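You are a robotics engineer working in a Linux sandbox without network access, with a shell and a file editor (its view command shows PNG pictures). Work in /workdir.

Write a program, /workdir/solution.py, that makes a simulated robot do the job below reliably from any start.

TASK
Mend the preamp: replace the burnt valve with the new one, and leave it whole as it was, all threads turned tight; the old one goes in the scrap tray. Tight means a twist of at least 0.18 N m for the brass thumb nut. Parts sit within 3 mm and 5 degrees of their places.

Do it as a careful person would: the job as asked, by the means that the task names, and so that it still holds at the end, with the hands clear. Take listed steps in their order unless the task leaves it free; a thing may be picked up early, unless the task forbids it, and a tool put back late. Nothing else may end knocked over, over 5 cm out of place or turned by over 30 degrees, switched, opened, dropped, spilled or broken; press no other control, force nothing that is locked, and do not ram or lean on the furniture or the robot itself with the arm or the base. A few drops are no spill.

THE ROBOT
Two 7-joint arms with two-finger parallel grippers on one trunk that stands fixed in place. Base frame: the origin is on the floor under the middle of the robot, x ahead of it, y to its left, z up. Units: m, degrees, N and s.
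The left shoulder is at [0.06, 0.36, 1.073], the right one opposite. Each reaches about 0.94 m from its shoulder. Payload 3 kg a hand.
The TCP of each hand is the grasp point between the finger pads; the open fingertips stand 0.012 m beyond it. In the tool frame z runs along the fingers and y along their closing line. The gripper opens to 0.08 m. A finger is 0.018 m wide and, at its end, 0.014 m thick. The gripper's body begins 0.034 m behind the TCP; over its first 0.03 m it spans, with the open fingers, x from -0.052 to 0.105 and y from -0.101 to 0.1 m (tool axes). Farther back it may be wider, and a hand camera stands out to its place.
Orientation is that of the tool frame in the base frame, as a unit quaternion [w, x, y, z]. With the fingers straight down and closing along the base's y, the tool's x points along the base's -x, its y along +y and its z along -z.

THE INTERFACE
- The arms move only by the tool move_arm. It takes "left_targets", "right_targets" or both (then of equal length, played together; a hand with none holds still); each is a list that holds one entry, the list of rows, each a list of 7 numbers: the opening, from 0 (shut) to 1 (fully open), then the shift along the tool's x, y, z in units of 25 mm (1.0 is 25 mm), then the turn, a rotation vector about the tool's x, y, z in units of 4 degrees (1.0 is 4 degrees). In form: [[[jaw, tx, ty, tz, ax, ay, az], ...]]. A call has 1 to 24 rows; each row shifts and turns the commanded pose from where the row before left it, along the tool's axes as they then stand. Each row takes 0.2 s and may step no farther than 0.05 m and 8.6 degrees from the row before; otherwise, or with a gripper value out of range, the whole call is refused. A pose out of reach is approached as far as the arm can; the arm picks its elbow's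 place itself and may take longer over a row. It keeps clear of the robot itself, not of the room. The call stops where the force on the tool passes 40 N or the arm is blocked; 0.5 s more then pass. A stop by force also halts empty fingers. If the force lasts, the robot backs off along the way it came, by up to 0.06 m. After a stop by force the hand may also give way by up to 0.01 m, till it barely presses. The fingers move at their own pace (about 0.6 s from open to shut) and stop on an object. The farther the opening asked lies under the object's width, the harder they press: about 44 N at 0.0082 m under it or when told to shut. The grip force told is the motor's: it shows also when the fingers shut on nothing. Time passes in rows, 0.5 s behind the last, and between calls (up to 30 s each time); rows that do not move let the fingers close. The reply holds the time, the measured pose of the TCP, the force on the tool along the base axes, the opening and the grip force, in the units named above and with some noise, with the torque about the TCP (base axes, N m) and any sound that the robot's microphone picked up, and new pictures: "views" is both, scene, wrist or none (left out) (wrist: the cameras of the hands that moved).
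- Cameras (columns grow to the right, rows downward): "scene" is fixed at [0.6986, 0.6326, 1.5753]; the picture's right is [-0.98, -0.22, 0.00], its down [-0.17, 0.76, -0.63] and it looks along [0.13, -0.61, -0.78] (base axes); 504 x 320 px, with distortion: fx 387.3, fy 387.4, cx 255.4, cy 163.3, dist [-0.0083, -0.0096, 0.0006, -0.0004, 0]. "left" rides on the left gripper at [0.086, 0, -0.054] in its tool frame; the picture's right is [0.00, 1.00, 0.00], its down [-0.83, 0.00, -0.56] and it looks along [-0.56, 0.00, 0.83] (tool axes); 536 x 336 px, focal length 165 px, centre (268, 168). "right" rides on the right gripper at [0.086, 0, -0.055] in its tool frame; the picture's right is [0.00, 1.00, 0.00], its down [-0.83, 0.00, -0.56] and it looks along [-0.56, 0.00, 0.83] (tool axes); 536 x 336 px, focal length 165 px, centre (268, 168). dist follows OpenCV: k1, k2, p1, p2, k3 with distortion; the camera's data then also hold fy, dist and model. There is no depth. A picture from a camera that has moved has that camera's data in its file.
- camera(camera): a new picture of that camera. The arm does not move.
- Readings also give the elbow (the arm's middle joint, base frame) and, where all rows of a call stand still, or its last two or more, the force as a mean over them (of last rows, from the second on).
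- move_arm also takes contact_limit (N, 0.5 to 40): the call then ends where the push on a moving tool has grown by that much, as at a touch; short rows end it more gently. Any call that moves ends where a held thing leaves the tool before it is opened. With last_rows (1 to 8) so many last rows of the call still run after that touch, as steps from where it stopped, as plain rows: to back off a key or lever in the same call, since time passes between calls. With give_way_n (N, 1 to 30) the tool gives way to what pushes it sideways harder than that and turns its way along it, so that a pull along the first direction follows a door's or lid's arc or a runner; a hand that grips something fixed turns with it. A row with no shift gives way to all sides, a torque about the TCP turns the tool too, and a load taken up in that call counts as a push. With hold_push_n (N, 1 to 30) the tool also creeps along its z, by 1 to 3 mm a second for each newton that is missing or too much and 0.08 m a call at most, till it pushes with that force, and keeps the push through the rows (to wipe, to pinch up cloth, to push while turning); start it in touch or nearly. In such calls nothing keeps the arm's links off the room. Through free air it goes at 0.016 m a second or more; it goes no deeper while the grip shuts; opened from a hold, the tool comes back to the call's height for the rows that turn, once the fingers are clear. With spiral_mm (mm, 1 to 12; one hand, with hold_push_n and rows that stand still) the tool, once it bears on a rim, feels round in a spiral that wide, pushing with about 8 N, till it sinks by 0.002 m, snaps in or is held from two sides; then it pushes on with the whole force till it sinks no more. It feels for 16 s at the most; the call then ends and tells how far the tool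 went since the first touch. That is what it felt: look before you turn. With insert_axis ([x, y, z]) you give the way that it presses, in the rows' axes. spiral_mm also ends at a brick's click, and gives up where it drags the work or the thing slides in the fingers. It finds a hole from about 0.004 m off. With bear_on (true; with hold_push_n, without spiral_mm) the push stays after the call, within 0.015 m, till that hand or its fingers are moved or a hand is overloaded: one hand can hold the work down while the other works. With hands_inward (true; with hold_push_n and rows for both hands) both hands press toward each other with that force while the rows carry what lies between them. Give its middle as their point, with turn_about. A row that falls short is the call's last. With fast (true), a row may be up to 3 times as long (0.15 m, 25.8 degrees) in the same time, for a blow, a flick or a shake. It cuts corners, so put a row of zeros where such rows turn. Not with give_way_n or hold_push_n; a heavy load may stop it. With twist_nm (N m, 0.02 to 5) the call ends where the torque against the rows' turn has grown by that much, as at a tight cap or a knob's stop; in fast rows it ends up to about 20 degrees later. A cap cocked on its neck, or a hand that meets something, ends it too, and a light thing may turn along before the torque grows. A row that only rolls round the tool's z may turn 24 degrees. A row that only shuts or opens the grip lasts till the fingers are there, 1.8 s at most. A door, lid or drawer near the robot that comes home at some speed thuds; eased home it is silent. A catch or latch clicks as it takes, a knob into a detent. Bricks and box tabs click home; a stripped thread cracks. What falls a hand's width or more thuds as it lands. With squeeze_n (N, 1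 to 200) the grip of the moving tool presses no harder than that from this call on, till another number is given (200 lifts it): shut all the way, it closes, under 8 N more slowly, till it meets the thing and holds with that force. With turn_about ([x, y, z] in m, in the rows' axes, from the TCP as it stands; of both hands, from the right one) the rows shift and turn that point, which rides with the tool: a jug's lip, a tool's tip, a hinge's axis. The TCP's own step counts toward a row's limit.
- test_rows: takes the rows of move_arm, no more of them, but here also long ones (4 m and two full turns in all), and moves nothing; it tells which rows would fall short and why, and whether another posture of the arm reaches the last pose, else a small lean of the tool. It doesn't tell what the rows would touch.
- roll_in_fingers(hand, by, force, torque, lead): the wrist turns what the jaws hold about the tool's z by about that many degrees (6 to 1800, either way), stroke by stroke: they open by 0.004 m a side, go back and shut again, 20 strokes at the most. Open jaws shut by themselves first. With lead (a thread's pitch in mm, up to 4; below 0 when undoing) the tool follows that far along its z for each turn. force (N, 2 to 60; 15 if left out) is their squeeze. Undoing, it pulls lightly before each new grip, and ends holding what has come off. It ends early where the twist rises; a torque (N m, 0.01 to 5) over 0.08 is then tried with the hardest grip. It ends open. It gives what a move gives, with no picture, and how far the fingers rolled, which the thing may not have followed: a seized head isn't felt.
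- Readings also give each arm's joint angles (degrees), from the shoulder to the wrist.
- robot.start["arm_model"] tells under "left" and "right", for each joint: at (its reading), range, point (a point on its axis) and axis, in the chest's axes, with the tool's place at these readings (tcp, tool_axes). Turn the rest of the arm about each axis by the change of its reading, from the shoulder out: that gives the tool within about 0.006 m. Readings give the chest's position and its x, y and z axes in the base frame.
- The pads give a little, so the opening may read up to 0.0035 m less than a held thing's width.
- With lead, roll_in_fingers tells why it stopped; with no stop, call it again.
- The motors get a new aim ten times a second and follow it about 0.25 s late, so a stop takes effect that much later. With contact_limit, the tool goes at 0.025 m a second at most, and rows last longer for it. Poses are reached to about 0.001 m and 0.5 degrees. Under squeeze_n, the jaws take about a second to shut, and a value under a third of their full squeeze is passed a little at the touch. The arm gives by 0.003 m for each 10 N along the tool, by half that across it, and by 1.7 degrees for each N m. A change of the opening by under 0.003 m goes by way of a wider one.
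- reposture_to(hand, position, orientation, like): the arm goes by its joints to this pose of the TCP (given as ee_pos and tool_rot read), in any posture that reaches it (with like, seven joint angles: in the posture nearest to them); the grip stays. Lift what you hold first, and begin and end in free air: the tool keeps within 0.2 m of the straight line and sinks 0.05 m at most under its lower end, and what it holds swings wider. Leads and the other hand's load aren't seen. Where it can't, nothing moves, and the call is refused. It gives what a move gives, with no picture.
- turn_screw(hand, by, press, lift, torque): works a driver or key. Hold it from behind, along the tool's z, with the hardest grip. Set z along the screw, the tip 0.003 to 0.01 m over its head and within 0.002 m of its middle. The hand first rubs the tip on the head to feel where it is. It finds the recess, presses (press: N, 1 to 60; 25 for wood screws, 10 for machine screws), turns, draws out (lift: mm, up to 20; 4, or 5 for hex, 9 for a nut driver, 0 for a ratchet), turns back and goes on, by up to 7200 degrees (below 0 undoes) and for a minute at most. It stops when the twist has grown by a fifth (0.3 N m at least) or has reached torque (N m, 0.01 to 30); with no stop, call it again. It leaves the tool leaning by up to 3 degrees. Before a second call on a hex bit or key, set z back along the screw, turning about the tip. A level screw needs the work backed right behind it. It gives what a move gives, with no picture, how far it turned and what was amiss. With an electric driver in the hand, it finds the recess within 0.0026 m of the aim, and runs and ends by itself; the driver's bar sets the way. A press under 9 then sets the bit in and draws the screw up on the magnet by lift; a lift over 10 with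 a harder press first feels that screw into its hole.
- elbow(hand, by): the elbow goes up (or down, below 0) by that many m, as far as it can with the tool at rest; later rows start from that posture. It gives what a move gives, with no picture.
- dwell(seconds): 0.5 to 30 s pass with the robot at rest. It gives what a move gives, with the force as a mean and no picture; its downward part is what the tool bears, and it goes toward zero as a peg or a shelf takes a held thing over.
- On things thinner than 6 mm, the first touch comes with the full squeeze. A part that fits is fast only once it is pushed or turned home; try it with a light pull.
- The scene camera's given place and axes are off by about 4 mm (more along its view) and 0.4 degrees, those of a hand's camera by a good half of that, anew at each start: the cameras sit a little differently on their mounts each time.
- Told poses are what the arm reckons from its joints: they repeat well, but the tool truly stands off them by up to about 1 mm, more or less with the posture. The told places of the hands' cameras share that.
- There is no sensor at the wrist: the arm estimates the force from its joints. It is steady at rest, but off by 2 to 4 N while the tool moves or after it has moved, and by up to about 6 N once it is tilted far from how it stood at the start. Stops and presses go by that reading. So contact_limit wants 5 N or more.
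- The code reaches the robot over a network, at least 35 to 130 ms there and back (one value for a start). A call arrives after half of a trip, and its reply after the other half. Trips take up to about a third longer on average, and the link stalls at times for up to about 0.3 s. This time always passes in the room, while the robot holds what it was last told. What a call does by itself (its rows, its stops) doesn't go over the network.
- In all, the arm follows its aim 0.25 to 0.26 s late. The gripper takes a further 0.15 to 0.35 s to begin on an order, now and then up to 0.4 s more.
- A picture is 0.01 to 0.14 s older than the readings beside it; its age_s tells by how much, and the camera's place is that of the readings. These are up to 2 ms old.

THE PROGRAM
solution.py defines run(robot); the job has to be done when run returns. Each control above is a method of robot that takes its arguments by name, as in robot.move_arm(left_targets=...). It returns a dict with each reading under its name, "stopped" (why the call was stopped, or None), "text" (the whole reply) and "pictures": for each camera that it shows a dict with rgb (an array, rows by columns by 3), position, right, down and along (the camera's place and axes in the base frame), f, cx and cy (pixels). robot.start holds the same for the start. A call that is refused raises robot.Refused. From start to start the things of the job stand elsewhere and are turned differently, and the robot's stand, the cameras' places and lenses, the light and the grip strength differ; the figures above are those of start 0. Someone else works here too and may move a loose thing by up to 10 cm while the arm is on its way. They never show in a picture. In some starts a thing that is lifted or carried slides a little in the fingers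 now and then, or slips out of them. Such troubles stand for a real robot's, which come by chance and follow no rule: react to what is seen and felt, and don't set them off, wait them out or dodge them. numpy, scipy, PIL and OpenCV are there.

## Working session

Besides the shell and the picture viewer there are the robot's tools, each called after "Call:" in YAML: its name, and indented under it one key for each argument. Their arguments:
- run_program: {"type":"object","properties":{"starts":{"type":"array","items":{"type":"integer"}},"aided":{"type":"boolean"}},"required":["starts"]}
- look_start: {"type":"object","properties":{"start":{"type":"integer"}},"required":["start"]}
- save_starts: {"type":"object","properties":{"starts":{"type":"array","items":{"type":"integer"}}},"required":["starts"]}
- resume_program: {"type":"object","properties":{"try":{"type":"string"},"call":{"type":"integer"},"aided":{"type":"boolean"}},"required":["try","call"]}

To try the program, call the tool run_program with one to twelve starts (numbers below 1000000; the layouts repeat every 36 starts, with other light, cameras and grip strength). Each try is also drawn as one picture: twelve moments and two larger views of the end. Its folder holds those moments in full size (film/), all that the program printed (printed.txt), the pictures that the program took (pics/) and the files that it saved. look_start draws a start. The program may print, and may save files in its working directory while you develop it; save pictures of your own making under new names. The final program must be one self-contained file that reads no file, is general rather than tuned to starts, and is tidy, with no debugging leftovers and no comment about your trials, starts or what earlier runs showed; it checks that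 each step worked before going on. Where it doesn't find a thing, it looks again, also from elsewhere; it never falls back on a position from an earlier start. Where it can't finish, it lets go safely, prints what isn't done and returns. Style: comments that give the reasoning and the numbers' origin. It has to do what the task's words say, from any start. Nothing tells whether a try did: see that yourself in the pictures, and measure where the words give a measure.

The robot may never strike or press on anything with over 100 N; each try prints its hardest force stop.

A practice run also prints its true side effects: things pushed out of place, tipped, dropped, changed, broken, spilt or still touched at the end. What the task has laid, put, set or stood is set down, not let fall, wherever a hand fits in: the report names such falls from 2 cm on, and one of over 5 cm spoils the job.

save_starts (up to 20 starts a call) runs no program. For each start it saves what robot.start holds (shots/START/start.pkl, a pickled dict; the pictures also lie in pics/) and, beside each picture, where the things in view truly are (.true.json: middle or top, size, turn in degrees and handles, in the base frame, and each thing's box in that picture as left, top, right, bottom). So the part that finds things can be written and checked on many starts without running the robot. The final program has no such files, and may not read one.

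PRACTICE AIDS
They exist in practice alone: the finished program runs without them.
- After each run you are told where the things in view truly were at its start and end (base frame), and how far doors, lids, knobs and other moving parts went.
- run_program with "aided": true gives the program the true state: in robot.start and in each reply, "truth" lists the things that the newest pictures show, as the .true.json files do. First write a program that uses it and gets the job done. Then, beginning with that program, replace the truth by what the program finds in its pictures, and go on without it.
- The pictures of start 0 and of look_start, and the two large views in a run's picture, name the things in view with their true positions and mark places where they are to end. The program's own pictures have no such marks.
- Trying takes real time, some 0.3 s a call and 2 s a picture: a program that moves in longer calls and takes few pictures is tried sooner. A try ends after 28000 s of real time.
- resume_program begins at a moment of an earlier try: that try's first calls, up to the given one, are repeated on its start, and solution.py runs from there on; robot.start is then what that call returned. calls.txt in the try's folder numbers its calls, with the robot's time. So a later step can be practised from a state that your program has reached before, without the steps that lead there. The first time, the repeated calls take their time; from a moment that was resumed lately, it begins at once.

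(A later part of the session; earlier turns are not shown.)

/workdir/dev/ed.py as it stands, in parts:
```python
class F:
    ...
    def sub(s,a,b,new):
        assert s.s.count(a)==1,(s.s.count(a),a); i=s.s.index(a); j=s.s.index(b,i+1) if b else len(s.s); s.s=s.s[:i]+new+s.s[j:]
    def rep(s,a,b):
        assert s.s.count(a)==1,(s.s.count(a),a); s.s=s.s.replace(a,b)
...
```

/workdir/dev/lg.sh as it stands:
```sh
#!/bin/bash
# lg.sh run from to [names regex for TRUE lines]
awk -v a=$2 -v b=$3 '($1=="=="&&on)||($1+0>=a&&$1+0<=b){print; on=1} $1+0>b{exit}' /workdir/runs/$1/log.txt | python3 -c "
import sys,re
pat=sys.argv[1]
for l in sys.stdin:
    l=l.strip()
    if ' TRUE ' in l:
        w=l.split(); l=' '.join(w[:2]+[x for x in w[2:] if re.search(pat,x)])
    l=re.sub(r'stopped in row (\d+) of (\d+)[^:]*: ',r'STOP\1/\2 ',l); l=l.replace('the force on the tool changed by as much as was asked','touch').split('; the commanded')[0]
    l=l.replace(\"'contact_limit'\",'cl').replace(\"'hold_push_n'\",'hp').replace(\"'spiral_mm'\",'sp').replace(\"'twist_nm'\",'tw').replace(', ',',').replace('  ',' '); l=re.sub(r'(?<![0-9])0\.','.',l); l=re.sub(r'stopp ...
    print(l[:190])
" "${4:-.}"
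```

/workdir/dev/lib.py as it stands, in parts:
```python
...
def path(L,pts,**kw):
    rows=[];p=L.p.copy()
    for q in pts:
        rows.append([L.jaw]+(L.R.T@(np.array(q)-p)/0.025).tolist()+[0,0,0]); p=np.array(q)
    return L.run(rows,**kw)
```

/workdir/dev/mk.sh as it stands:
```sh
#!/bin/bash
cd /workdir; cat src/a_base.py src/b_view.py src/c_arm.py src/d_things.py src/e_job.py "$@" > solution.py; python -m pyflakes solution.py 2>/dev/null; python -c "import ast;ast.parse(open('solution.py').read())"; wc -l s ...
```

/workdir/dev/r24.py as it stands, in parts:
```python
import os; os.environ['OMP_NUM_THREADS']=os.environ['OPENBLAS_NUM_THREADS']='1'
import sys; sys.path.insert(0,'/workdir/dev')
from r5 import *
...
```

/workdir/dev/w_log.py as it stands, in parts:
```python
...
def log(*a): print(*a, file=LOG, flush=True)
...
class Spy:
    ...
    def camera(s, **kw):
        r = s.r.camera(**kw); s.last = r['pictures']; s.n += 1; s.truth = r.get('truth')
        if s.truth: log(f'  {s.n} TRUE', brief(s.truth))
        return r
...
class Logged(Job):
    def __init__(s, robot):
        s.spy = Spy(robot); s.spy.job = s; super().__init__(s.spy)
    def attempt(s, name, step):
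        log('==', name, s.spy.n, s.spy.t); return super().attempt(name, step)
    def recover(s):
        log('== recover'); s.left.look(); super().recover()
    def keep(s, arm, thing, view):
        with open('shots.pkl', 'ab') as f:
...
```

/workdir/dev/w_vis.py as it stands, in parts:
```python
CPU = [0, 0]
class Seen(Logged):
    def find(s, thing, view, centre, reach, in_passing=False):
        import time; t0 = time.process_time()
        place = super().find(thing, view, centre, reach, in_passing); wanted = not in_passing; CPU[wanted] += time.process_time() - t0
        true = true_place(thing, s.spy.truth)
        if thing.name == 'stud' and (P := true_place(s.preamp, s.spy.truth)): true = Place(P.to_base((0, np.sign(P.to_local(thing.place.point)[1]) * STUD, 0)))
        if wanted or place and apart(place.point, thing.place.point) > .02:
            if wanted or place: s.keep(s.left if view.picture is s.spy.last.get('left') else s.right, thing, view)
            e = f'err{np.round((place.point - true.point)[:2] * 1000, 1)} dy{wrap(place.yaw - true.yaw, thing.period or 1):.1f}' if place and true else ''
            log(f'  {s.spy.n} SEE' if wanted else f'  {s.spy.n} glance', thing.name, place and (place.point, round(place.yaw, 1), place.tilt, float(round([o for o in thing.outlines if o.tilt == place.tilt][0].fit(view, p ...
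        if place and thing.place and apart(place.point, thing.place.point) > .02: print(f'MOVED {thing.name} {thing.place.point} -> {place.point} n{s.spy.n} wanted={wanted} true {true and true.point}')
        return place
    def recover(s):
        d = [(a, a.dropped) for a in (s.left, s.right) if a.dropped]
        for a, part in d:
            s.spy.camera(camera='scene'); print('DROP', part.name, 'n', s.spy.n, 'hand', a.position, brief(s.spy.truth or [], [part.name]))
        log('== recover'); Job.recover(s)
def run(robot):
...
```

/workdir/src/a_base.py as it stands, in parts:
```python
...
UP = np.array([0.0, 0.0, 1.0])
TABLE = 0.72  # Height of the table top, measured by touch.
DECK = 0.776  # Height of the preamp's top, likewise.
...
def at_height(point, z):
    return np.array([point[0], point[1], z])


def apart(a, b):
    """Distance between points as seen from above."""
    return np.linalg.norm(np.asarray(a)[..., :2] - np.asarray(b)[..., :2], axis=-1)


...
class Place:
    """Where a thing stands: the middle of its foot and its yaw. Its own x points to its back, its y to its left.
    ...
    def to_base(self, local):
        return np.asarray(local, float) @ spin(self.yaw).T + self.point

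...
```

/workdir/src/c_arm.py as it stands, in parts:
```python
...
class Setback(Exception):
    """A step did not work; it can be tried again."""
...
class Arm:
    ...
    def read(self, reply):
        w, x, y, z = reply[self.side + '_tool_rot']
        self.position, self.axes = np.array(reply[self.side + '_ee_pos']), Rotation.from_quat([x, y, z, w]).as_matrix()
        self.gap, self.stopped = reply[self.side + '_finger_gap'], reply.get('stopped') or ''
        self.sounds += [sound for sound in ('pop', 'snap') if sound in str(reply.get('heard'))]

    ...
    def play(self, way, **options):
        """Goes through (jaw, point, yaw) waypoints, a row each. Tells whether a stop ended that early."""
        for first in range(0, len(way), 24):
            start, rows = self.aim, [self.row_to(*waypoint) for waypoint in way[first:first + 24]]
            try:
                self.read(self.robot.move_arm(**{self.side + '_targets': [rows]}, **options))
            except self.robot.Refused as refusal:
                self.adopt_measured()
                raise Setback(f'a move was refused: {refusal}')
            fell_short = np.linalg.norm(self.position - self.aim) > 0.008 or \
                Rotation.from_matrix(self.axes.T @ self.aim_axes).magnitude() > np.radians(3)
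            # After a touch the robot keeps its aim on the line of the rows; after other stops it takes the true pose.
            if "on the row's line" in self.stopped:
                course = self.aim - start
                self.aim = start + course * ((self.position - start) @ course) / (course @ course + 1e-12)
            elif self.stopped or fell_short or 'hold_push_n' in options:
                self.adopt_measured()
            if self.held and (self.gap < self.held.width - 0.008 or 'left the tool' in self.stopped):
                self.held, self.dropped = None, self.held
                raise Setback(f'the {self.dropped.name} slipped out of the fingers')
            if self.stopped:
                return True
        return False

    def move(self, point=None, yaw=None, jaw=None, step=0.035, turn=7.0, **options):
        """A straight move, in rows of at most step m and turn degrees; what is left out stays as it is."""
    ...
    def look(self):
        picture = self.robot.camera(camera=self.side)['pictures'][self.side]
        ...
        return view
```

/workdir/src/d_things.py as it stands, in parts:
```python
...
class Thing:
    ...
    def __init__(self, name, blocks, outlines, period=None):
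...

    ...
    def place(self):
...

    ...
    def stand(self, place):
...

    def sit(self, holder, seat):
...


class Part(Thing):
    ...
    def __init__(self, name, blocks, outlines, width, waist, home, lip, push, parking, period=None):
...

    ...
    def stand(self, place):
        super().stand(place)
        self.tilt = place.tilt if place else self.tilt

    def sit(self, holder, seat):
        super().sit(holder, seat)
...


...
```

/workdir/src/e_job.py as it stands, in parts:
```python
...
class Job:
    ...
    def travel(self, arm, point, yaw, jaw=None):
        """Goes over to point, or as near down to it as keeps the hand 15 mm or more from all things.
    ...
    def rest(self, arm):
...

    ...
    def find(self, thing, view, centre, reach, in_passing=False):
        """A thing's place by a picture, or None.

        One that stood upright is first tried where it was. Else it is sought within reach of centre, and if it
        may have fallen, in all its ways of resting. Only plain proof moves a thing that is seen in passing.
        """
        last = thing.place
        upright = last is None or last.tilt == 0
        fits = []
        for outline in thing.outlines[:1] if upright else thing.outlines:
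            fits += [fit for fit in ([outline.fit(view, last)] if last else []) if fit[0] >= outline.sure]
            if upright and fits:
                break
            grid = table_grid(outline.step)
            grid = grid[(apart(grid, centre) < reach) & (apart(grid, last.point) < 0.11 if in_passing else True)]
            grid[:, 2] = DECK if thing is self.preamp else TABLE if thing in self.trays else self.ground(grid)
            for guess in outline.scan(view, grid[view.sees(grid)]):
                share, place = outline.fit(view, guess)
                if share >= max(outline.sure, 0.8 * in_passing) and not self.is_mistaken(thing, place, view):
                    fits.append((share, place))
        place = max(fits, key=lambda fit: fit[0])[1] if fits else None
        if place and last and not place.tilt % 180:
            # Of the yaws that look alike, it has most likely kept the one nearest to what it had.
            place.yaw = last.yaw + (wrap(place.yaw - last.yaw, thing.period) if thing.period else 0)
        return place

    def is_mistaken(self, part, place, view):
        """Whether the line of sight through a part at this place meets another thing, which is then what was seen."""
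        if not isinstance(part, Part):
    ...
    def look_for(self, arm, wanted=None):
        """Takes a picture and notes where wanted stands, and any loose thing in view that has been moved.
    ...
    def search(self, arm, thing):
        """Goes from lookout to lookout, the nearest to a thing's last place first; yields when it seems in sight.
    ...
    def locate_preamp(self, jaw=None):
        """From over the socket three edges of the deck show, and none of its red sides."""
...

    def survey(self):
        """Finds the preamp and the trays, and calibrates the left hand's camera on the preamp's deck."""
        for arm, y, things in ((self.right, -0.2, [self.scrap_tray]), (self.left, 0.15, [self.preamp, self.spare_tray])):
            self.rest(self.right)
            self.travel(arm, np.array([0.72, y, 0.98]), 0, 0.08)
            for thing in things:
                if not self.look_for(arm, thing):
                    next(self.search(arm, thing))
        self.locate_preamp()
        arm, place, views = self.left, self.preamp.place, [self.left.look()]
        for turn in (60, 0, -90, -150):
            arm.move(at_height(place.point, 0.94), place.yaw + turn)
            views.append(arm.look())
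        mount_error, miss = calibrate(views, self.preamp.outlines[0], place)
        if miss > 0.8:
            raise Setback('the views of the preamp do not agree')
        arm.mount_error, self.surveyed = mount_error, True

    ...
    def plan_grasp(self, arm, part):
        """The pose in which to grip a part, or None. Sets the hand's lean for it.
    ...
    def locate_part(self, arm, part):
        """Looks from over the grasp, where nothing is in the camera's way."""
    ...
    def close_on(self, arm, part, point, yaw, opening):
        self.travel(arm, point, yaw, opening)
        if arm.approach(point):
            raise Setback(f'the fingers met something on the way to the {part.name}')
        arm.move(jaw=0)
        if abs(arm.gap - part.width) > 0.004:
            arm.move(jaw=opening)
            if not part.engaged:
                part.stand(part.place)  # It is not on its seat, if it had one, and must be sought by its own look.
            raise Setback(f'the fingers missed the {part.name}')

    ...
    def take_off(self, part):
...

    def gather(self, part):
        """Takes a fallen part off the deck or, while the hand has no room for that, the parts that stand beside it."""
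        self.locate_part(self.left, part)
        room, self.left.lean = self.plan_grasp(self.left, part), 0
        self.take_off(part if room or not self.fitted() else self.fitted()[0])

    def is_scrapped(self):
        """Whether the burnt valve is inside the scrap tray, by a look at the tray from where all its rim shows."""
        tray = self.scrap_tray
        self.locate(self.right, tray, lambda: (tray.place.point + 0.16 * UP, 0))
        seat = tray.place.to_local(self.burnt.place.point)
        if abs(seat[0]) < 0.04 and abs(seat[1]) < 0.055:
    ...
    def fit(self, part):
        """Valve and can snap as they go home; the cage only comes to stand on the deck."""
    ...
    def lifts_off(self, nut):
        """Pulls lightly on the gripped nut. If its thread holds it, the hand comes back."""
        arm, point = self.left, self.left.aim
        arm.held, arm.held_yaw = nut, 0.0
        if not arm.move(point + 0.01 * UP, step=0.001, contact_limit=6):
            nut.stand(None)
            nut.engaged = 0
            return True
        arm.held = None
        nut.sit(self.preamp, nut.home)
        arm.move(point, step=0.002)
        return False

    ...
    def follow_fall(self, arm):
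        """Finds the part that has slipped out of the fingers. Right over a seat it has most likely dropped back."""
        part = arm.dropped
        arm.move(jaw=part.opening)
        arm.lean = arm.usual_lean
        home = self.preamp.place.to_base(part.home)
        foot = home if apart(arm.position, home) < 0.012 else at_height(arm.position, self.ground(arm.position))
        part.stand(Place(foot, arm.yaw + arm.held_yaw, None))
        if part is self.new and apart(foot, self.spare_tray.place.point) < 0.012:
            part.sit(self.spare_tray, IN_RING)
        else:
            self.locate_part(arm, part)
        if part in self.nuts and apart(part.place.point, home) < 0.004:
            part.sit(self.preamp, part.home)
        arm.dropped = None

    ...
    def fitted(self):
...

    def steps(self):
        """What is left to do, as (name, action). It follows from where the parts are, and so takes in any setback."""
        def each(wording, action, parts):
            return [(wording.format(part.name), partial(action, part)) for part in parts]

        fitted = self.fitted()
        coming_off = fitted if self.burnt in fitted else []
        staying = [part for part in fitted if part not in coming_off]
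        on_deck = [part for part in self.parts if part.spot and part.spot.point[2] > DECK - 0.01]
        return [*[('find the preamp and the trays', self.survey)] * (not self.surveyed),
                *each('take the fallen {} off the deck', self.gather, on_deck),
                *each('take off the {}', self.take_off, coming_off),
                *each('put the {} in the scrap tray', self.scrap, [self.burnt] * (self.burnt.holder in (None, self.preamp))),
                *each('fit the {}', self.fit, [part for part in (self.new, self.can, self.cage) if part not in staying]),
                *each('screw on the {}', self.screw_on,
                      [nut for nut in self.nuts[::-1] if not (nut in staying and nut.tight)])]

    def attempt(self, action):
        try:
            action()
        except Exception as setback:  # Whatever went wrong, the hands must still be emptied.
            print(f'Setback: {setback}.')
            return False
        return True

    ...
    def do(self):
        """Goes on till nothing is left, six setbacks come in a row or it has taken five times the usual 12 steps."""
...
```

```bash
cd /workdir && cat > /tmp/p.py <<'E'
import sys; sys.path.insert(0,'/workdir/dev')
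from ed import F
with F('d_things.py') as f:
    f.rep('''        self.tilt = place.tilt if place else self.tilt
''','''        self.tilt = place.tilt if place else self.tilt
        self.engaged, self.tight = 0, False
''')
with F('e_job.py') as f:
    f.sub('''    def survey(self):''','''        self.locate_preamp()
        arm, place''','''    def discover(self, arm, y, *things):
        """The first look at things, from high over that part of the table."""
        self.travel(arm, np.array([0.72, y, 0.98]), 0, 0.08)
        for thing in things:
            if not self.look_for(arm, thing):
                next(self.search(arm, thing))

    def survey(self):
        """Finds the preamp and the trays, and calibrates the left hand's camera on the preamp's deck."""
        self.discover(self.right, -0.2, self.scrap_tray)
        self.rest(self.right)
        self.discover(self.left, 0.15, self.preamp, self.spare_tray)
''')
    f.rep('''            if not part.engaged:
                part.stand(part.place)  # It is not on its seat, if it had one, and must be sought by its own look.
''','''            part.stand(part.place)  # It is not on its seat, if it had one, and must be sought by its own look.
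''')
    f.rep('''        self.locate_part(self.left, part)
        room, self.left.lean = self.plan_grasp(self.left, part), 0
        self.take_off(part if room or not self.fitted() else self.fitted()[0])
''','''        self.locate_part(self.left, part)
        if part in self.nuts and apart(part.place.point, self.preamp.place.to_base(part.home)) < 0.008:
            part.sit(self.preamp, part.home)
            part.engaged = 1  # It is on its stud, and perhaps on its thread.
        elif self.fitted() and not self.plan_grasp(self.left, part):
            part = self.fitted()[0]
        self.left.lean = 0
        self.take_off(part)
''')
    f.rep('''            nut.stand(None)
            nut.engaged = 0
''','''            nut.stand(None)
''')
    f.rep('''        nut.engaged = 0
        raise Setback(f'the {nut.name} does not get tight')''','''        nut.stand(nut.place)
        raise Setback(f'the {nut.name} does not get tight')''')
    f.rep('''        if part in self.nuts and apart(part.place.point, home) < 0.004:
            part.sit(self.preamp, part.home)
''','')
    f.sub('''        fitted = self.fitted()
        coming_off''','''    def attempt(''','''        coming_off = self.fitted() if self.burnt.holder is self.preamp else []
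        staying = [part for part in self.fitted() if part not in coming_off]
        on_deck = [part for part in self.parts if part.spot and part.spot.point[2] > DECK - 0.01]
        scrap = [] if self.burnt.holder is self.scrap_tray else [self.burnt]
        missing = [part for part in (self.new, self.can, self.cage) if part not in staying]
        # The right nut goes first: it has less room, and if it falls there the cage may have to come off again.
        slack = [nut for nut in self.nuts[::-1] if not (nut in staying and nut.tight)]
        return [*([] if self.surveyed else [('find the preamp and the trays', self.survey)]),
                *each('take the fallen {} off the deck', self.gather, on_deck),
                *each('take off the {}', self.take_off, coming_off),
                *each('put the {} in the scrap tray', self.scrap, scrap),
                *each('fit the {}', self.fit, missing),
                *each('screw on the {}', self.screw_on, slack)]

''')
s=open('/workdir/dev/w_log.py').read()
s=s.replace('''s.spy.job = s; super().__init__(s.spy)''','''s.spy.job = s; super().__init__(s.spy)
        for n in s.nuts: n.name = 'brass thumb nut\'''')
s=s.replace('''    def attempt(s, name, step):
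        log('==', name, s.spy.n, s.spy.t); return super().attempt(name, step)
    def recover(s):
        log('== recover'); s.left.look(); super().recover()
''','''    def attempt(s, action):
        def logged():
            try: action()
            except Exception as e:
                import traceback; log('== SETBACK', s.spy.n, e); print('n', s.spy.n, end=' ')
                if not isinstance(e, Setback): traceback.print_exc(); print(traceback.format_exc())
                raise
        log('==', [n for n, _ in s.steps()[:1]], s.spy.n, s.spy.t); return super().attempt(logged)
''')
open('/workdir/dev/w_log.py','w').write(s)
s=open('/workdir/dev/w_vis.py').read()
s=s.replace("log('== recover'); Job.recover(s)","Job.recover(s)")
open('/workdir/dev/w_vis.py','w').write(s)
E
python /tmp/p.py; awk 'length>120{print FILENAME": "FNR}' src/*.py; sed -n '/---- Setbacks/,$p' src/e_job.py; dev/mk.sh dev/w_log.py dev/w_vis.py; grep -n "MOVED\|DROP" runs/041_start109/printed.txt | head -3; sed -n 80,88p runs/041_start109/calls.txt | cut -c1-150
```

```text
    # ---- Setbacks ----

    def follow_fall(self, arm):
        """Finds the part that has slipped out of the fingers. Right over a seat it has most likely dropped back."""
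        part = arm.dropped
        arm.move(jaw=part.opening)
        arm.lean = arm.usual_lean
        home = self.preamp.place.to_base(part.home)
        foot = home if apart(arm.position, home) < 0.012 else at_height(arm.position, self.ground(arm.position))
        part.stand(Place(foot, arm.yaw + arm.held_yaw, None))
        if part is self.new and apart(foot, self.spare_tray.place.point) < 0.012:
            part.sit(self.spare_tray, IN_RING)
        else:
            self.locate_part(arm, part)
        arm.dropped = None

    def recover(self):
        """Empties the hands: a held part is stood on the table, so that the next try grips it anew."""
        for arm in (self.right, self.left):
            if arm.dropped:
                self.follow_fall(arm)
            elif arm.held:
                part = arm.held
                self.park(arm)
                part.place.tilt = None  # Perhaps it was not upright after all.
            elif arm.jaw == 0:
                arm.move(jaw=min(arm.gap + 0.01, 0.08))
            arm.lean = arm.usual_lean
        self.rest(self.right)

    # ---- The whole job ----

    def fitted(self):
        return [part for part in self.parts if part.holder is self.preamp]

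    def steps(self):
        """What is left to do, as (name, action). It follows from where the parts are, and so takes in any setback."""
        def each(wording, action, parts):
            return [(wording.format(part.name), partial(action, part)) for part in parts]

        coming_off = self.fitted() if self.burnt.holder is self.preamp else []
        staying = [part for part in self.fitted() if part not in coming_off]
        on_deck = [part for part in self.parts if part.spot and part.spot.point[2] > DECK - 0.01]
        scrap = [] if self.burnt.holder is self.scrap_tray else [self.burnt]
        missing = [part for part in (self.new, self.can, self.cage) if part not in staying]
        # The right nut goes first: it has less room, and if it falls there the cage may have to come off again.
        slack = [nut for nut in self.nuts[::-1] if not (nut in staying and nut.tight)]
        return [*([] if self.surveyed else [('find the preamp and the trays', self.survey)]),
                *each('take the fallen {} off the deck', self.gather, on_deck),
                *each('take off the {}', self.take_off, coming_off),
                *each('put the {} in the scrap tray', self.scrap, scrap),
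                *each('fit the {}', self.fit, missing),
                *each('screw on the {}', self.screw_on, slack)]

    def attempt(self, action):
        try:
            action()
        except Exception as setback:  # Whatever went wrong, the hands must still be emptied.
            print(f'Setback: {setback}.')
            return False
        return True

    def next_step(self):
        self.recover()
        for _, action in self.steps()[:1]:
            action()

    def clear_hands(self):
        self.recover()
        self.rest(self.left)

    def do(self):
        """Goes on till nothing is left, six setbacks come in a row or it has taken five times the usual 12 steps."""
        in_a_row = 0
        for _ in range(60):
            in_a_row = 0 if self.attempt(self.next_step) else in_a_row + 1
            if in_a_row == 6 or not self.steps():
                break
        for _ in range(3):
            if self.attempt(self.clear_hands):
                break
        left_to_do = '; '.join(name for name, _ in self.steps())
        print(f'Not done: {left_to_do}.' if left_to_do else 'The preamp is mended.')
1271 solution.py
2:DROP brass thumb nut n 84 hand [0.7526 0.0613 0.8303] thumbnut[0.62,0.301,0.728]y23.0t0 thumbnut[0.785,0.066,0.784]y-92.0t180
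3:MOVED brass thumb nut [0.7525 0.0615 0.785 ] -> [0.782  0.0638 0.776 ] n88 wanted=True true [0.785 0.066 0.72 ]
80 341.4 s move_arm
81 349.6 s move_arm
82 352.2 s move_arm
83 353.0 s move_arm
84 353.0 s camera
85 354.4 s move_arm
86 355.4 s move_arm
87 359.2 s move_arm
88 359.2 s camera
```

```bash
cd /workdir && cat > dev/x10.py <<'E'


def run(robot):
    job = Seen(robot); a = job.left
    a.move(jaw=.05); a.move(jaw=.05); hand = a.position.copy(); a.move(a.aim + .05 * UP)
    l, r = job.nuts; l.stand(Place((.62, .301, TABLE)))
    job.survey()
    r.stand(Place(at_height(hand, DECK), 0, None))
    job.do(); job.spy.camera(camera='scene'); print('t', job.spy.t, 'calls', job.spy.n, 'cpu', np.round(CPU))
E
dev/mk.sh dev/w_log.py dev/w_vis.py dev/x10.py
```

```text
1280 solution.py
```

Call:
resume_program:
  try: "041_start109"
  call: 83
  aided: true

```text
start 109: the program crashed; ended at 360 s after 6 calls; force stops 0; side effects: none; picture: runs/042_start109/film.png
truly, at the start (base frame, m): preamp middle [0.78, 0.112, 0.777], turned -82.0 degrees; valve cage middle [0.744, 0.127, 0.811], turned -82.0 degrees; new valve middle [0.797, 0.348, 0.75], turned -102.0 degrees; valve shield can middle [0.744, 0.127, 0.807], turned -82.0 degrees; brass thumb nut middle [0.735, 0.192, 0.787], turned -82.0 degrees; brass thumb nut middle [0.753, 0.061, 0.787], turned -82.0 degrees; scrap tray top [0.795, -0.172, 0.724], turned -110.0 degrees; scrap tray middle [0.795, -0.172, 0.734], turned -110.0 degrees; preamp level knob middle [0.71, 0.019, 0.747], turned to 83.0 degrees (shut 0.0, open 300.0); preamp bass knob middle [0.704, 0.063, 0.747], turned to 65.0 degrees (shut 0.0, open 300.0); preamp gain knob middle [0.698, 0.108, 0.747], turned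 to 47.0 degrees (shut 0.0, open 300.0)
truly, at the end (base frame, m): preamp middle [0.78, 0.112, 0.777], turned -82.0 degrees; valve cage middle [0.744, 0.128, 0.811], turned -83.0 degrees; new valve middle [0.797, 0.348, 0.75], turned -102.0 degrees; valve shield can middle [0.743, 0.127, 0.807], turned -82.0 degrees; brass thumb nut middle [0.62, 0.301, 0.728], turned 23.0 degrees; brass thumb nut middle [0.785, 0.066, 0.784], turned -92.0 degrees; scrap tray top [0.795, -0.172, 0.724], turned -110.0 degrees; preamp bass knob middle [0.703, 0.064, 0.747], turned to 65.0 degrees (shut 0.0, open 300.0); preamp level knob middle [0.709, 0.019, 0.747], turned to 83.0 degrees (shut 0.0, open 300.0); preamp gain knob middle [0.697, 0.108, 0.747], turned to 47.0 degrees (shut 0.0, open 300.0); scrap tray middle [0.795, -0.172, 0.734], turned -110.0 degrees; spare valve tray middle [0.797, 0.348, 0.729], turned -102.0 degrees; preamp leaflet middle [1.189, 0.085, 0.853], turned -89.0 degrees
truly, parts that move: preamp level knob turns from 0 (shut) to 300 (open) degrees: 83 at the start, 83 to 83 on the way, 83 at the end; preamp bass knob turns from 0 (shut) to 300 (open) degrees: 65 at the start, 65 to 65 on the way, 65 at the end; preamp gain knob turns from 0 (shut) to 300 (open) degrees: 47 at the start, 47 to 47 on the way, 47 at the end
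Traceback (most recent call last):
  File "solution.py", line 1278, in run
    job.survey()
    ~~~~~~~~~~^^
  File "solution.py", line 796, in survey
    self.discover(self.right, -0.2, self.scrap_tray)
    ~~~~~~~~~~~~~^^^^^^^^^^^^^^^^^^^^^^^^^^^^^^^^^^^
  File "solution.py", line 791, in discover
    if not self.look_for(arm, thing):
           ~~~~~~~~~~~~~^^^^^^^^^^^^
  File "solution.py", line 744, in look_for
    place = self.find(thing, view, arm.aim, reach, in_passing=True)
  File "solution.py", line 1254, in find
    place = super().find(thing, view, centre, reach, in_passing); wanted = not in_passing; CPU[wanted] += time.process_time() - t0
  File "solution.py", line 715, in find
    grid[:, 2] = DECK if thing is self.preamp else TABLE if thing in self.trays else self.ground(grid)
                                                                                     ~~~~~~~~~~~^^^^^^
  File "solution.py", line 695, in ground
    x, y, _ = self.preamp.place.to_local(points).T
              ^^^^^^^^^^^^^^^^^^^^^^^^^^
AttributeError: 'NoneType' object has no attribute 'to_local'
```

```bash
cd /workdir && python - <<'E'
s=open('dev/x10.py').read().replace('''    l, r = job.nuts; l.stand(Place((.62, .301, TABLE)))
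    job.survey()
''','''    job.survey()
    l, r = job.nuts; l.stand(Place((.62, .301, TABLE)))
''')
open('dev/x10.py','w').write(s)
E
dev/mk.sh dev/w_log.py dev/w_vis.py dev/x10.py; wc -l src/*
```

```text
1280 solution.py
   77 src/a_base.py
  229 src/b_view.py
  134 src/c_arm.py
  179 src/d_things.py
  581 src/e_job.py
    4 src/f_run.py
 1204 total
```

Call:
resume_program:
  try: "041_start109"
  call: 83
  aided: true

```text
start 109: the program ran to its end; ended at 1452 s after 493 calls; force stops 0; side effects: none; picture: runs/043_start109/film.png
truly, at the start (base frame, m): preamp middle [0.78, 0.112, 0.777], turned -82.0 degrees; valve cage middle [0.744, 0.127, 0.811], turned -82.0 degrees; new valve middle [0.797, 0.348, 0.75], turned -102.0 degrees; valve shield can middle [0.744, 0.127, 0.807], turned -82.0 degrees; brass thumb nut middle [0.735, 0.192, 0.787], turned -82.0 degrees; brass thumb nut middle [0.753, 0.061, 0.787], turned -82.0 degrees; scrap tray top [0.795, -0.172, 0.724], turned -110.0 degrees; scrap tray middle [0.795, -0.172, 0.734], turned -110.0 degrees; preamp level knob middle [0.71, 0.019, 0.747], turned to 83.0 degrees (shut 0.0, open 300.0); preamp bass knob middle [0.704, 0.063, 0.747], turned to 65.0 degrees (shut 0.0, open 300.0); preamp gain knob middle [0.698, 0.108, 0.747], turned to 47.0 degrees (shut 0.0, open 300.0)
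truly, at the end (base frame, m): preamp middle [0.778, 0.111, 0.777], turned -82.0 degrees; valve cage middle [0.743, 0.127, 0.811], turned -83.0 degrees; valve shield can middle [0.742, 0.126, 0.807], turned -82.0 degrees; brass thumb nut middle [0.733, 0.192, 0.787], turned -75.0 degrees; brass thumb nut middle [0.751, 0.061, 0.787], turned 84.0 degrees; burnt valve middle [0.796, -0.171, 0.749], turned -31.0 degrees; scrap tray top [0.795, -0.172, 0.724], turned -110.0 degrees; spare valve tray middle [0.797, 0.348, 0.729], turned -102.0 degrees; preamp gain knob middle [0.696, 0.108, 0.747], turned to 47.0 degrees (shut 0.0, open 300.0)
truly, parts that move: preamp level knob turns from 0 (shut) to 300 (open) degrees: 83 at the start, 83 to 83 on the way, 83 at the end; preamp bass knob turns from 0 (shut) to 300 (open) degrees: 65 at the start, 65 to 65 on the way, 65 at the end; preamp gain knob turns from 0 (shut) to 300 (open) degrees: 47 at the start, 47 to 47 on the way, 47 at the end
MOVED brass thumb nut [0.7526 0.0616 0.776 ] -> [0.7812 0.0644 0.776 ] n27 wanted=True true [0.785 0.066 0.72 ]
n 107 Setback: there is no room for the hand.
n 111 Setback: there is no room for the hand.
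n 115 Setback: there is no room for the hand.
n 119 Setback: there is no room for the hand.
n 123 Setback: there is no room for the hand.
The preamp is mended.
t 1452.4 calls 493 cpu [ 17. 214.]
```

```bash
cd /workdir && grep -E "^==|SEE brass" runs/043_start109/log.txt | cut -c1-130 | head -50; dev/lg.sh 043_start109 123 150 nut | cut -c1-160
```

```text
== ['take the fallen brass thumb nut off the deck'] 24 390.3
  27 SEE brass thumb nut (array([0.7812, 0.0644, 0.776 ]), 24.1, 50, 0.74) err[-3.8 -1.6] dy0.1 cpu11.4
  29 SEE brass thumb nut (array([0.7816, 0.0649, 0.776 ]), 334.5, 50, 0.65) err[-3.4 -1.1] dy0.4 cpu11.8
== ['take the fallen brass thumb nut off the deck'] 49 444.6
  52 SEE brass thumb nut (array([0.7818, 0.0643, 0.776 ]), 322.5, 90, 0.74) err[-3.2 -1.7] dy-0.0 cpu11.1
== ['take the fallen brass thumb nut off the deck'] 76 488.8
  79 SEE brass thumb nut (array([0.7815, 0.0647, 0.776 ]), 22.4, 50, 0.7) err[-3.5 -1.3] dy-0.0 cpu10.3
== ['take the fallen brass thumb nut off the deck'] 102 533.9
  105 SEE brass thumb nut (array([0.7813, 0.066 , 0.776 ]), 25.9, 50, 0.67) err[-3.7 -0. ] dy0.4 cpu11.5
  107 SEE brass thumb nut (array([0.781 , 0.0661, 0.776 ]), 316.4, 50, 0.7) err[-4.   0.1] dy-0.4 cpu11.0
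== SETBACK 107 there is no room for the hand
== ['take the fallen brass thumb nut off the deck'] 107 551.2
  109 SEE brass thumb nut (array([0.7816, 0.0657, 0.776 ]), 323.5, 90, 0.74) err[-3.4 -0.3] dy0.1 cpu11.6
  111 SEE brass thumb nut (array([0.7815, 0.0675, 0.776 ]), 311.8, 50, 0.74) err[-3.5  1.5] dy0.3 cpu9.1
== SETBACK 111 there is no room for the hand
== ['take the fallen brass thumb nut off the deck'] 111 578.1
  113 SEE brass thumb nut (array([0.7811, 0.066 , 0.776 ]), 325.0, 50, 0.7) err[-3.9 -0. ] dy0.3 cpu11.0
  115 SEE brass thumb nut (array([0.7821, 0.0675, 0.776 ]), 302.6, 50, 0.74) err[-2.9  1.5] dy-0.4 cpu10.9
== SETBACK 115 there is no room for the hand
== ['take the fallen brass thumb nut off the deck'] 115 603.4
  117 SEE brass thumb nut (array([0.7813, 0.0664, 0.776 ]), 325.0, 50, 0.72) err[-3.7  0.4] dy0.4 cpu11.7
  119 SEE brass thumb nut (array([0.7821, 0.0666, 0.776 ]), 314.1, 50, 0.76) err[-2.9  0.6] dy0.1 cpu10.4
== SETBACK 119 there is no room for the hand
== ['take the fallen brass thumb nut off the deck'] 119 630.8
  121 SEE brass thumb nut (array([0.7813, 0.0652, 0.776 ]), 323.0, 90, 0.74) err[-3.7 -0.8] dy-0.0 cpu11.0
  123 SEE brass thumb nut (array([0.7822, 0.0675, 0.776 ]), 291.0, 50, 0.76) err[-2.8  1.5] dy-0.0 cpu10.1
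== SETBACK 123 there is no room for the hand
== ['take the fallen brass thumb nut off the deck'] 123 657.2
  125 SEE brass thumb nut (array([0.7809, 0.0659, 0.776 ]), 318.8, 50, 0.7) err[-4.1 -0.1] dy-0.2 cpu11.7
  127 SEE brass thumb nut (array([0.7815, 0.066 , 0.776 ]), 321.8, 90, 0.72) err[-3.5 -0. ] dy0.0 cpu11.0
== ['put the burnt valve in the scrap tray'] 166 737.7
== ['fit the new valve'] 193 774.9
== ['fit the valve shield can'] 227 823.5
== ['fit the valve cage'] 256 863.7
== ['screw on the brass thumb nut'] 282 895.4
  288 SEE brass thumb nut (array([0.7594, 0.4752, 0.72  ]), 360.0, 180, 0.93) err[ 3.4 -0.8] dy0.0 cpu5.8
  290 SEE brass thumb nut (array([0.7579, 0.4755, 0.72  ]), 360.0, 180, 0.96) err[ 1.9 -0.5] dy0.0 cpu5.9
  314 SEE brass thumb nut (array([0.6653, 0.5467, 0.72  ]), 90.0, 180, 0.76) err[ 5.3 -7.3] dy0.0 cpu4.9
  316 SEE brass thumb nut (array([0.6597, 0.5496, 0.72  ]), 88.7, 90, 0.85) err[-0.3 -4.4] dy-0.3 cpu5.4
  318 SEE brass thumb nut (array([0.6597, 0.5499, 0.72  ]), 90.9, 90, 0.98) err[-0.3 -4.1] dy0.2 cpu5.0
  344 SEE brass thumb nut (array([0.6607, 0.5572, 0.72  ]), 90.0, 0, 0.96) err[ 0.7 -0.8] dy0.0 cpu5.0
== ['screw on the brass thumb nut'] 417 1242.4
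  424 SEE brass thumb nut (array([0.6205, 0.3003, 0.72  ]), 0.0, 0, 0.98) err[ 0.5 -0.7] dy0.0 cpu0.0
== [] 490 1446.3
123 TRUE thumbnut[.62,.301,.728]y23.0t0 thumbnut[.785,.066,.784]y-92.0t180
123 SEE brass thumb nut (array([.7822,.0675,.776 ]),291.0,50,.76) err[-2.8 1.5] dy-.0 cpu10.1
== SETBACK 123 there is no room for the hand
== ['take the fallen brass thumb nut off the deck'] 123 657.2
124 t670 l n6 [.7831 .0675 .8638] y.1 g.0457/0 F[.5,-.4,.4] Tz.2  d[ .9 -. -.2]
125 TRUE thumbnut[.62,.301,.728]y23.0t0 thumbnut[.785,.066,.784]y-92.0t180
125 SEE brass thumb nut (array([.7809,.0659,.776 ]),318.8,50,.7) err[-4.1 -.1] dy-.2 cpu11.7
126 t683 l n1 [.7812 .0659 .8636] y-.1 g.0457/0 F[.9,.4,.5] Tz.23  d[ .3 . -.4]
127 TRUE thumbnut[.62,.301,.728]y23.0t0 thumbnut[.785,.066,.784]y-92.0t180
127 SEE brass thumb nut (array([.7815,.066 ,.776 ]),321.8,90,.72) err[-3.5 -. ] dy.0 cpu11.0
128 t698 l n9 [.7782 .069 .8643] y-38.2 g.0457/0 F[.4,.1,-.4] Tz.11  d[ .7 -.  .3]
129 t698 l n1 [.7782 .0686 .8605] y-38.2 g.0457/0 F[-.4,1.0,1.0] Tz.22  d[ .7 -.4 .3]
130 t702 l n14 {cl: 8} [.7786 .0693 .7947] y-38.2 g.0457/0 F[.3,-.4,.9] Tz.41  d[1.1 .3 .7]
131 t702 l n1 {cl: 8} [.7774 .0687 .7946] y-38.2 g.0457/0 F[1.3,.3,.1] Tz.32  d[-.1 -.3 .6]
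132 t704 l n1 [.777 .0686 .7947] y-38.2 g.023/33 F[1.5,1.2,2.6] Tz.26  d[-.5 -.4 .7]
133 t706 l n7 {cl: 30} [.7771 .0691 .8141] y-38.1 g.023/33 F[.0,1.0,-2.1] Tz.06  d[-.4 .1 .1]
134 t708 l n3 [.7768 .0691 .8642] y-38.1 g.023/33 F[.1,-.4,-.7] Tz.1  d[-.7 .1 -.8]
135 t708 l n2 [.7745 .0999 .8656] y-35.2 g.023/33 F[-.2,-.9,-.7] Tz.09  d[-.5 -.4 .6]
136 t710 l n2 [.7748 .1003 .8214] y-35.2 g.023/33 F[-.4,-.3,.3] Tz.23  d[-.2 .  1. ]
137 t711 l n3 [.7709 .1515 .8211] y-30.6 g.023/33 F[1.2,-.7,-1.4] Tz.02  d[ . -.8 .7]
138 t712 l n1 [.7702 .1519 .8291] y-30.6 g.023/33 F[.6,-.2,-.7] Tz-.08  d[-.7 -.4 -.6]
139 t712 l n1 [.7702 .1615 .8303] y-29.6 g.023/33 F[.0,-.9,-1.7] Tz-.03  d[ .2 -1.2 .6]
140 t713 l n1 [.7699 .1622 .8535] y-29.7 g.023/33 F[-.1,-.3,-.4] Tz-.04  d[-.1 -.5 .5]
141 t714 l n3 [.7641 .2358 .8529] y-22.5 g.023/33 F[1.1,-1.2,-.6] Tz.05  d[-.1 .2 -.1]
142 t716 l n2 [.7644 .2355 .8087] y-22.6 g.023/33 F[-.4,.4,-.6] Tz.27  d[ .2 -.1 .3]
143 t717 l n2 [.7611 .2665 .809 ] y-19.7 g.023/33 F[.4,-.8,-1.5] Tz.09  d[-.6 -.3 .6]
144 t717 l n1 [.7622 .2668 .8073] y-19.7 g.023/33 F[-.2,-.9,-.3] Tz.15  d[ .5 -.  .3]
145 t718 l n1 [.7612 .2771 .8082] y-18.7 g.023/33 F[.2,-.8,-.5] Tz.12  d[ .4 -.1 1.2]
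146 t719 l n1 [.7616 .2764 .7844] y-18.8 g.023/33 F[-.3,-.9,-.2] Tz.05  d[ .8 -.8 .7]
147 t720 l n1 [.7602 .2866 .7837] y-17.8 g.023/33 F[-.1,-1.0,-.7] Tz.14  d[ .2 -1.  . ]
148 t721 l n1 [.7602 .2867 .7751] y-17.7 g.023/34 F[-.1,.1,.5] Tz.23  d[ .2 -.9 1. ]
149 t721 l n1 [.7589 .2984 .774 ] y-16.8 g.023/33 F[.6,-1.2,.9] Tz.33  d[-.3 .4 -.1]
150 t722 l n1 [.7596 .2975 .7825] y-16.8 g.023/33 F[-.2,-.6,-1.2] Tz.26  d[ .4 -.5 -.2]
```

```bash
cd /workdir && cat > /tmp/p.py <<'E'
import sys; sys.path.insert(0,'/workdir/dev')
from ed import F
with F('e_job.py') as f:
    f.rep('''thing.period) if thing.period else 0)
        return place
''','''thing.period) if thing.period else 0)
        if place and thing in self.nuts and place.point[2] > TABLE:
            place.tilt = None  # Brass mirrors the red deck, which blurs its outline too much to tell how it lies.
        return place
''')
    f.rep('''        if abs(arm.gap - part.width) > 0.004:
            arm.move(jaw=opening)
''','''        if not (0.5 if part.tilt is None else 0.85) * part.width < arm.gap < part.width + 0.004:
            arm.move(jaw=opening)
''')
with F('c_arm.py') as f:
    f.rep('''self.gap < self.held.width - 0.008''','''self.gap < self.held.width / 2''')
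s=open('/workdir/dev/w_vis.py').read()
s=s.replace("float(round([o for o in thing.outlines if o.tilt == place.tilt][0].fit(view, place)[0], 2))","float(round(max(o.fit(view, place)[0] for o in thing.outlines if place.tilt in (None, o.tilt)), 2))")
open('/workdir/dev/w_vis.py','w').write(s)
E
python /tmp/p.py; dev/mk.sh dev/w_log.py dev/w_vis.py dev/x10.py
```

```text
1282 solution.py
```

Call:
resume_program:
  try: "041_start109"
  call: 83
  aided: true

```text
start 109: the program ran to its end; ended at 1318 s after 489 calls; force stops 0; side effects: none; picture: runs/044_start109/film.png
truly, at the start (base frame, m): preamp middle [0.78, 0.112, 0.777], turned -82.0 degrees; valve cage middle [0.744, 0.127, 0.811], turned -82.0 degrees; new valve middle [0.797, 0.348, 0.75], turned -102.0 degrees; valve shield can middle [0.744, 0.127, 0.807], turned -82.0 degrees; brass thumb nut middle [0.735, 0.192, 0.787], turned -82.0 degrees; brass thumb nut middle [0.753, 0.061, 0.787], turned -82.0 degrees; scrap tray top [0.795, -0.172, 0.724], turned -110.0 degrees; scrap tray middle [0.795, -0.172, 0.734], turned -110.0 degrees; preamp level knob middle [0.71, 0.019, 0.747], turned to 83.0 degrees (shut 0.0, open 300.0); preamp bass knob middle [0.704, 0.063, 0.747], turned to 65.0 degrees (shut 0.0, open 300.0); preamp gain knob middle [0.698, 0.108, 0.747], turned to 47.0 degrees (shut 0.0, open 300.0)
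truly, at the end (base frame, m): preamp middle [0.779, 0.112, 0.777], turned -82.0 degrees; valve cage middle [0.744, 0.128, 0.811], turned -82.0 degrees; valve shield can middle [0.743, 0.127, 0.807], turned -82.0 degrees; brass thumb nut middle [0.734, 0.192, 0.787], turned -75.0 degrees; brass thumb nut middle [0.752, 0.062, 0.787], turned 84.0 degrees; burnt valve middle [0.797, -0.171, 0.749], turned -90.0 degrees; scrap tray top [0.795, -0.172, 0.724], turned -110.0 degrees; spare valve tray middle [0.797, 0.348, 0.729], turned -102.0 degrees; preamp gain knob middle [0.697, 0.108, 0.747], turned to 47.0 degrees (shut 0.0, open 300.0)
truly, parts that move: preamp level knob turns from 0 (shut) to 300 (open) degrees: 83 at the start, 83 to 83 on the way, 83 at the end; preamp bass knob turns from 0 (shut) to 300 (open) degrees: 65 at the start, 65 to 65 on the way, 65 at the end; preamp gain knob turns from 0 (shut) to 300 (open) degrees: 47 at the start, 47 to 47 on the way, 47 at the end
MOVED brass thumb nut [0.7526 0.0616 0.776 ] -> [0.7819 0.0648 0.776 ] n27 wanted=True true [0.785 0.066 0.72 ]
n 262 Setback: the brass thumb nut slipped out of the fingers.
DROP brass thumb nut n 263 hand [0.6382 0.1405 0.7513] 
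MOVED brass thumb nut [0.6385 0.1408 0.72  ] -> [0.636  0.0614 0.72  ] n267 wanted=True true None
The preamp is mended.
t 1317.5 calls 489 cpu [  9. 105.]
```

```bash
cd /workdir && grep -E "^==|SEE brass" runs/044_start109/log.txt | cut -c1-130 | head -50; dev/lg.sh 044_start109 250 275 nut | cut -c1-160
```

```text
== ['take the fallen brass thumb nut off the deck'] 24 390.3
  27 SEE brass thumb nut (array([0.7819, 0.0648, 0.776 ]), 25.0, None, 0.74) err[-3.1 -1.2] dy-0.0 cpu12.2
  29 SEE brass thumb nut (array([0.7823, 0.066 , 0.776 ]), 325.2, None, 0.7) err[-2.7 -0. ] dy0.3 cpu12.5
== ['take the fallen brass thumb nut off the deck'] 49 446.2
  52 SEE brass thumb nut (array([0.7815, 0.0659, 0.776 ]), 323.4, None, 0.76) err[-3.5 -0.1] dy0.2 cpu11.7
== ['take the fallen brass thumb nut off the deck'] 76 491.4
  79 SEE brass thumb nut (array([0.7821, 0.0666, 0.776 ]), 310.9, None, 0.72) err[-2.9  0.6] dy0.5 cpu11.0
  81 SEE brass thumb nut (array([0.7824, 0.0669, 0.776 ]), 313.2, None, 0.74) err[-2.6  0.9] dy0.3 cpu11.0
== ['take off the burnt valve'] 112 552.9
== ['put the burnt valve in the scrap tray'] 133 579.7
== ['fit the new valve'] 162 621.1
== ['fit the valve shield can'] 194 664.2
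== ['fit the valve cage'] 222 700.7
== ['screw on the brass thumb nut'] 246 731.3
  252 SEE brass thumb nut (array([ 0.6314, -0.0237,  0.72  ]), 330.0, 180, 0.89) err[ 1.4 -0.7] dy0.0 cpu4.4
  254 SEE brass thumb nut (array([ 0.6312, -0.0242,  0.72  ]), 330.0, 180, 1.0) err[ 1.2 -1.2] dy0.0 cpu4.6
== SETBACK 262 the brass thumb nut slipped out of the fingers
== ['screw on the brass thumb nut'] 262 758.0
  267 SEE brass thumb nut (array([0.636 , 0.0614, 0.72  ]), 358.2, 180, 0.98)  cpu4.8
  269 SEE brass thumb nut (array([0.6364, 0.0634, 0.72  ]), 358.2, 180, 0.91)  cpu4.6
  275 SEE brass thumb nut (array([0.6356, 0.0633, 0.72  ]), 358.2, 180, 0.91)  cpu5.0
  309 SEE brass thumb nut (array([0.6638, 0.5458, 0.72  ]), 90.0, 180, 0.65) err[ 6.8 -8.2] dy0.0 cpu4.1
  311 SEE brass thumb nut (array([0.6579, 0.5491, 0.72  ]), 88.6, 90, 0.78) err[ 0.9 -4.9] dy-0.4 cpu3.1
  313 SEE brass thumb nut (array([0.6562, 0.5514, 0.72  ]), 89.9, 90, 1.0) err[-0.8 -2.6] dy0.3 cpu3.6
  337 SEE brass thumb nut (array([0.6604, 0.5574, 0.72  ]), 90.0, 0, 0.93) err[ 1.4 -0.6] dy0.0 cpu4.9
== ['screw on the brass thumb nut'] 411 1104.5
  418 SEE brass thumb nut (array([0.622 , 0.3009, 0.72  ]), 0.0, 0, 1.0) err[ 2.  -0.1] dy0.0 cpu0.0
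== [] 486 1311.6
250 t736 l n8 [ .6197 -.0255 .8741] y-20.1 g.0457/0 F[.7,.5,.0] Tz.14  d[-.6 -.2 -1.9]
251 t737 l n3 [ .6196 -.0253 .8066] y-20.0 g.0457/0 F[.3,-.5,.3] Tz.08  d[-.7 . -1.4]
252 TRUE thumbnut[.62,.301,.728]y23.0t0 thumbnut[.63,-.023,.728]y-65.0t180
252 SEE brass thumb nut (array([ .6314,-.0237, .72 ]),330.0,180,.89) err[ 1.4 -.7] dy.0 cpu4.4
253 t743 l n2 [ .631 -.0229 .8063] y-9.9 g.0457/0 F[-.9,-.5,1.0] Tz.1  d[-.4 .8 -1.7]
254 TRUE thumbnut[.62,.301,.728]y23.0t0 thumbnut[.63,-.023,.728]y-65.0t180
254 SEE brass thumb nut (array([ .6312,-.0242, .72 ]),330.0,180,1.0) err[ 1.2 -1.2] dy.0 cpu4.6
255 t748 l n1 [ .6304 -.0241 .806 ] y-9.9 g.0457/0 F[-.2,-.3,.2] Tz.09  d[-.8 .1 -2. ]
256 t749 l n2 [ .6312 -.025  .7735] y-9.9 g.0457/0 F[-.5,.2,.4] Tz-.01  d[-. -.8 -1.5]
257 t751 l n8 {cl: 8} [ .6312 -.0245 .7362] y-10.0 g.0457/0 F[.4,.0,1.2] Tz.06  d[-. -.3 -1.8]
258 t752 l n1 {cl: 8} [ .6312 -.0242 .7387] y-9.9 g.0457/0 F[.6,-.5,-.2] Tz-.1  d[-. -.  .7]
259 t753 l n1 [ .6312 -.0243 .7384] y-9.9 g.0245/33 F[.3,-.5,.1] Tz-.05  d[-. -.1 .4]
260 t755 l n7 {cl: 30} [ .631 -.0238 .7585] y-9.9 g.0245/33 F[-.2,-1.2,-1.6] Tz-.2  d[-.2 .4 .5]
261 t756 l n1 [ .6313 -.024  .7514] y-9.9 g.0245/33 F[-.4,.0,.5] Tz-.09  d[.1 .2 .4]
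262 t758 l n7 [.6382 .1405 .7513] y18.2 g.0/25 F[.3,-1.5,-.9] Tz.04  d[-1.1 -.1 .3]
== SETBACK 262 the brass thumb nut slipped out of the fingers
== ['screw on the brass thumb nut'] 262 758.0
264 t759 l n1 [.6385 .1408 .7514] y18.2 g.0459/0 F[-.2,-1.5,-.9] Tz.0  d[-.8 .2 .4]
265 t760 l n3 [.6391 .1411 .8085] y18.2 g.0459/0 F[.1,-.2,-.1] Tz.04  d[-.2 .5 .5]
266 t762 l n3 [.6384 .1403 .8084] y-1.7 g.0459/0 F[.7,-.6,.0] Tz.1  d[-.1 -.5 .4]
267 SEE brass thumb nut (array([.636 ,.0614,.72 ]),358.2,180,.98) cpu4.8
268 t768 l n4 [.6356 .0615 .8085] y-1.9 g.0459/0 F[.6,.0,-.1] Tz-.16  d[-.4 .1 .5]
269 SEE brass thumb nut (array([.6364,.0634,.72 ]),358.2,180,.91) cpu4.6
270 t774 l n3 [.6357 .0615 .8758] y-1.9 g.0459/0 F[.7,-.3,-.9] Tz-.08  d[-.3 .1 -.2]
271 t776 l n6 [.7437 .1265 .8755] y7.1 g.0459/0 F[-.1,-1.0,.3] Tz-.06  d[-.1 -1.2 -.5]
272 SEE preamp (array([.7435,.1273,.776 ]),7.3,0,.97) cpu.0
273 t778 l n6 [.6364 .063 .8765] y-1.8 g.0459/0 F[.6,-.6,.2] Tz-.23  d[-. -.4 .5]
274 t779 l n3 [.6369 .0635 .8086] y-1.8 g.0459/0 F[-.4,-.8,1.0] Tz.13  d[.5 .1 .6]
275 SEE brass thumb nut (array([.6356,.0633,.72 ]),358.2,180,.91) cpu5.0
```

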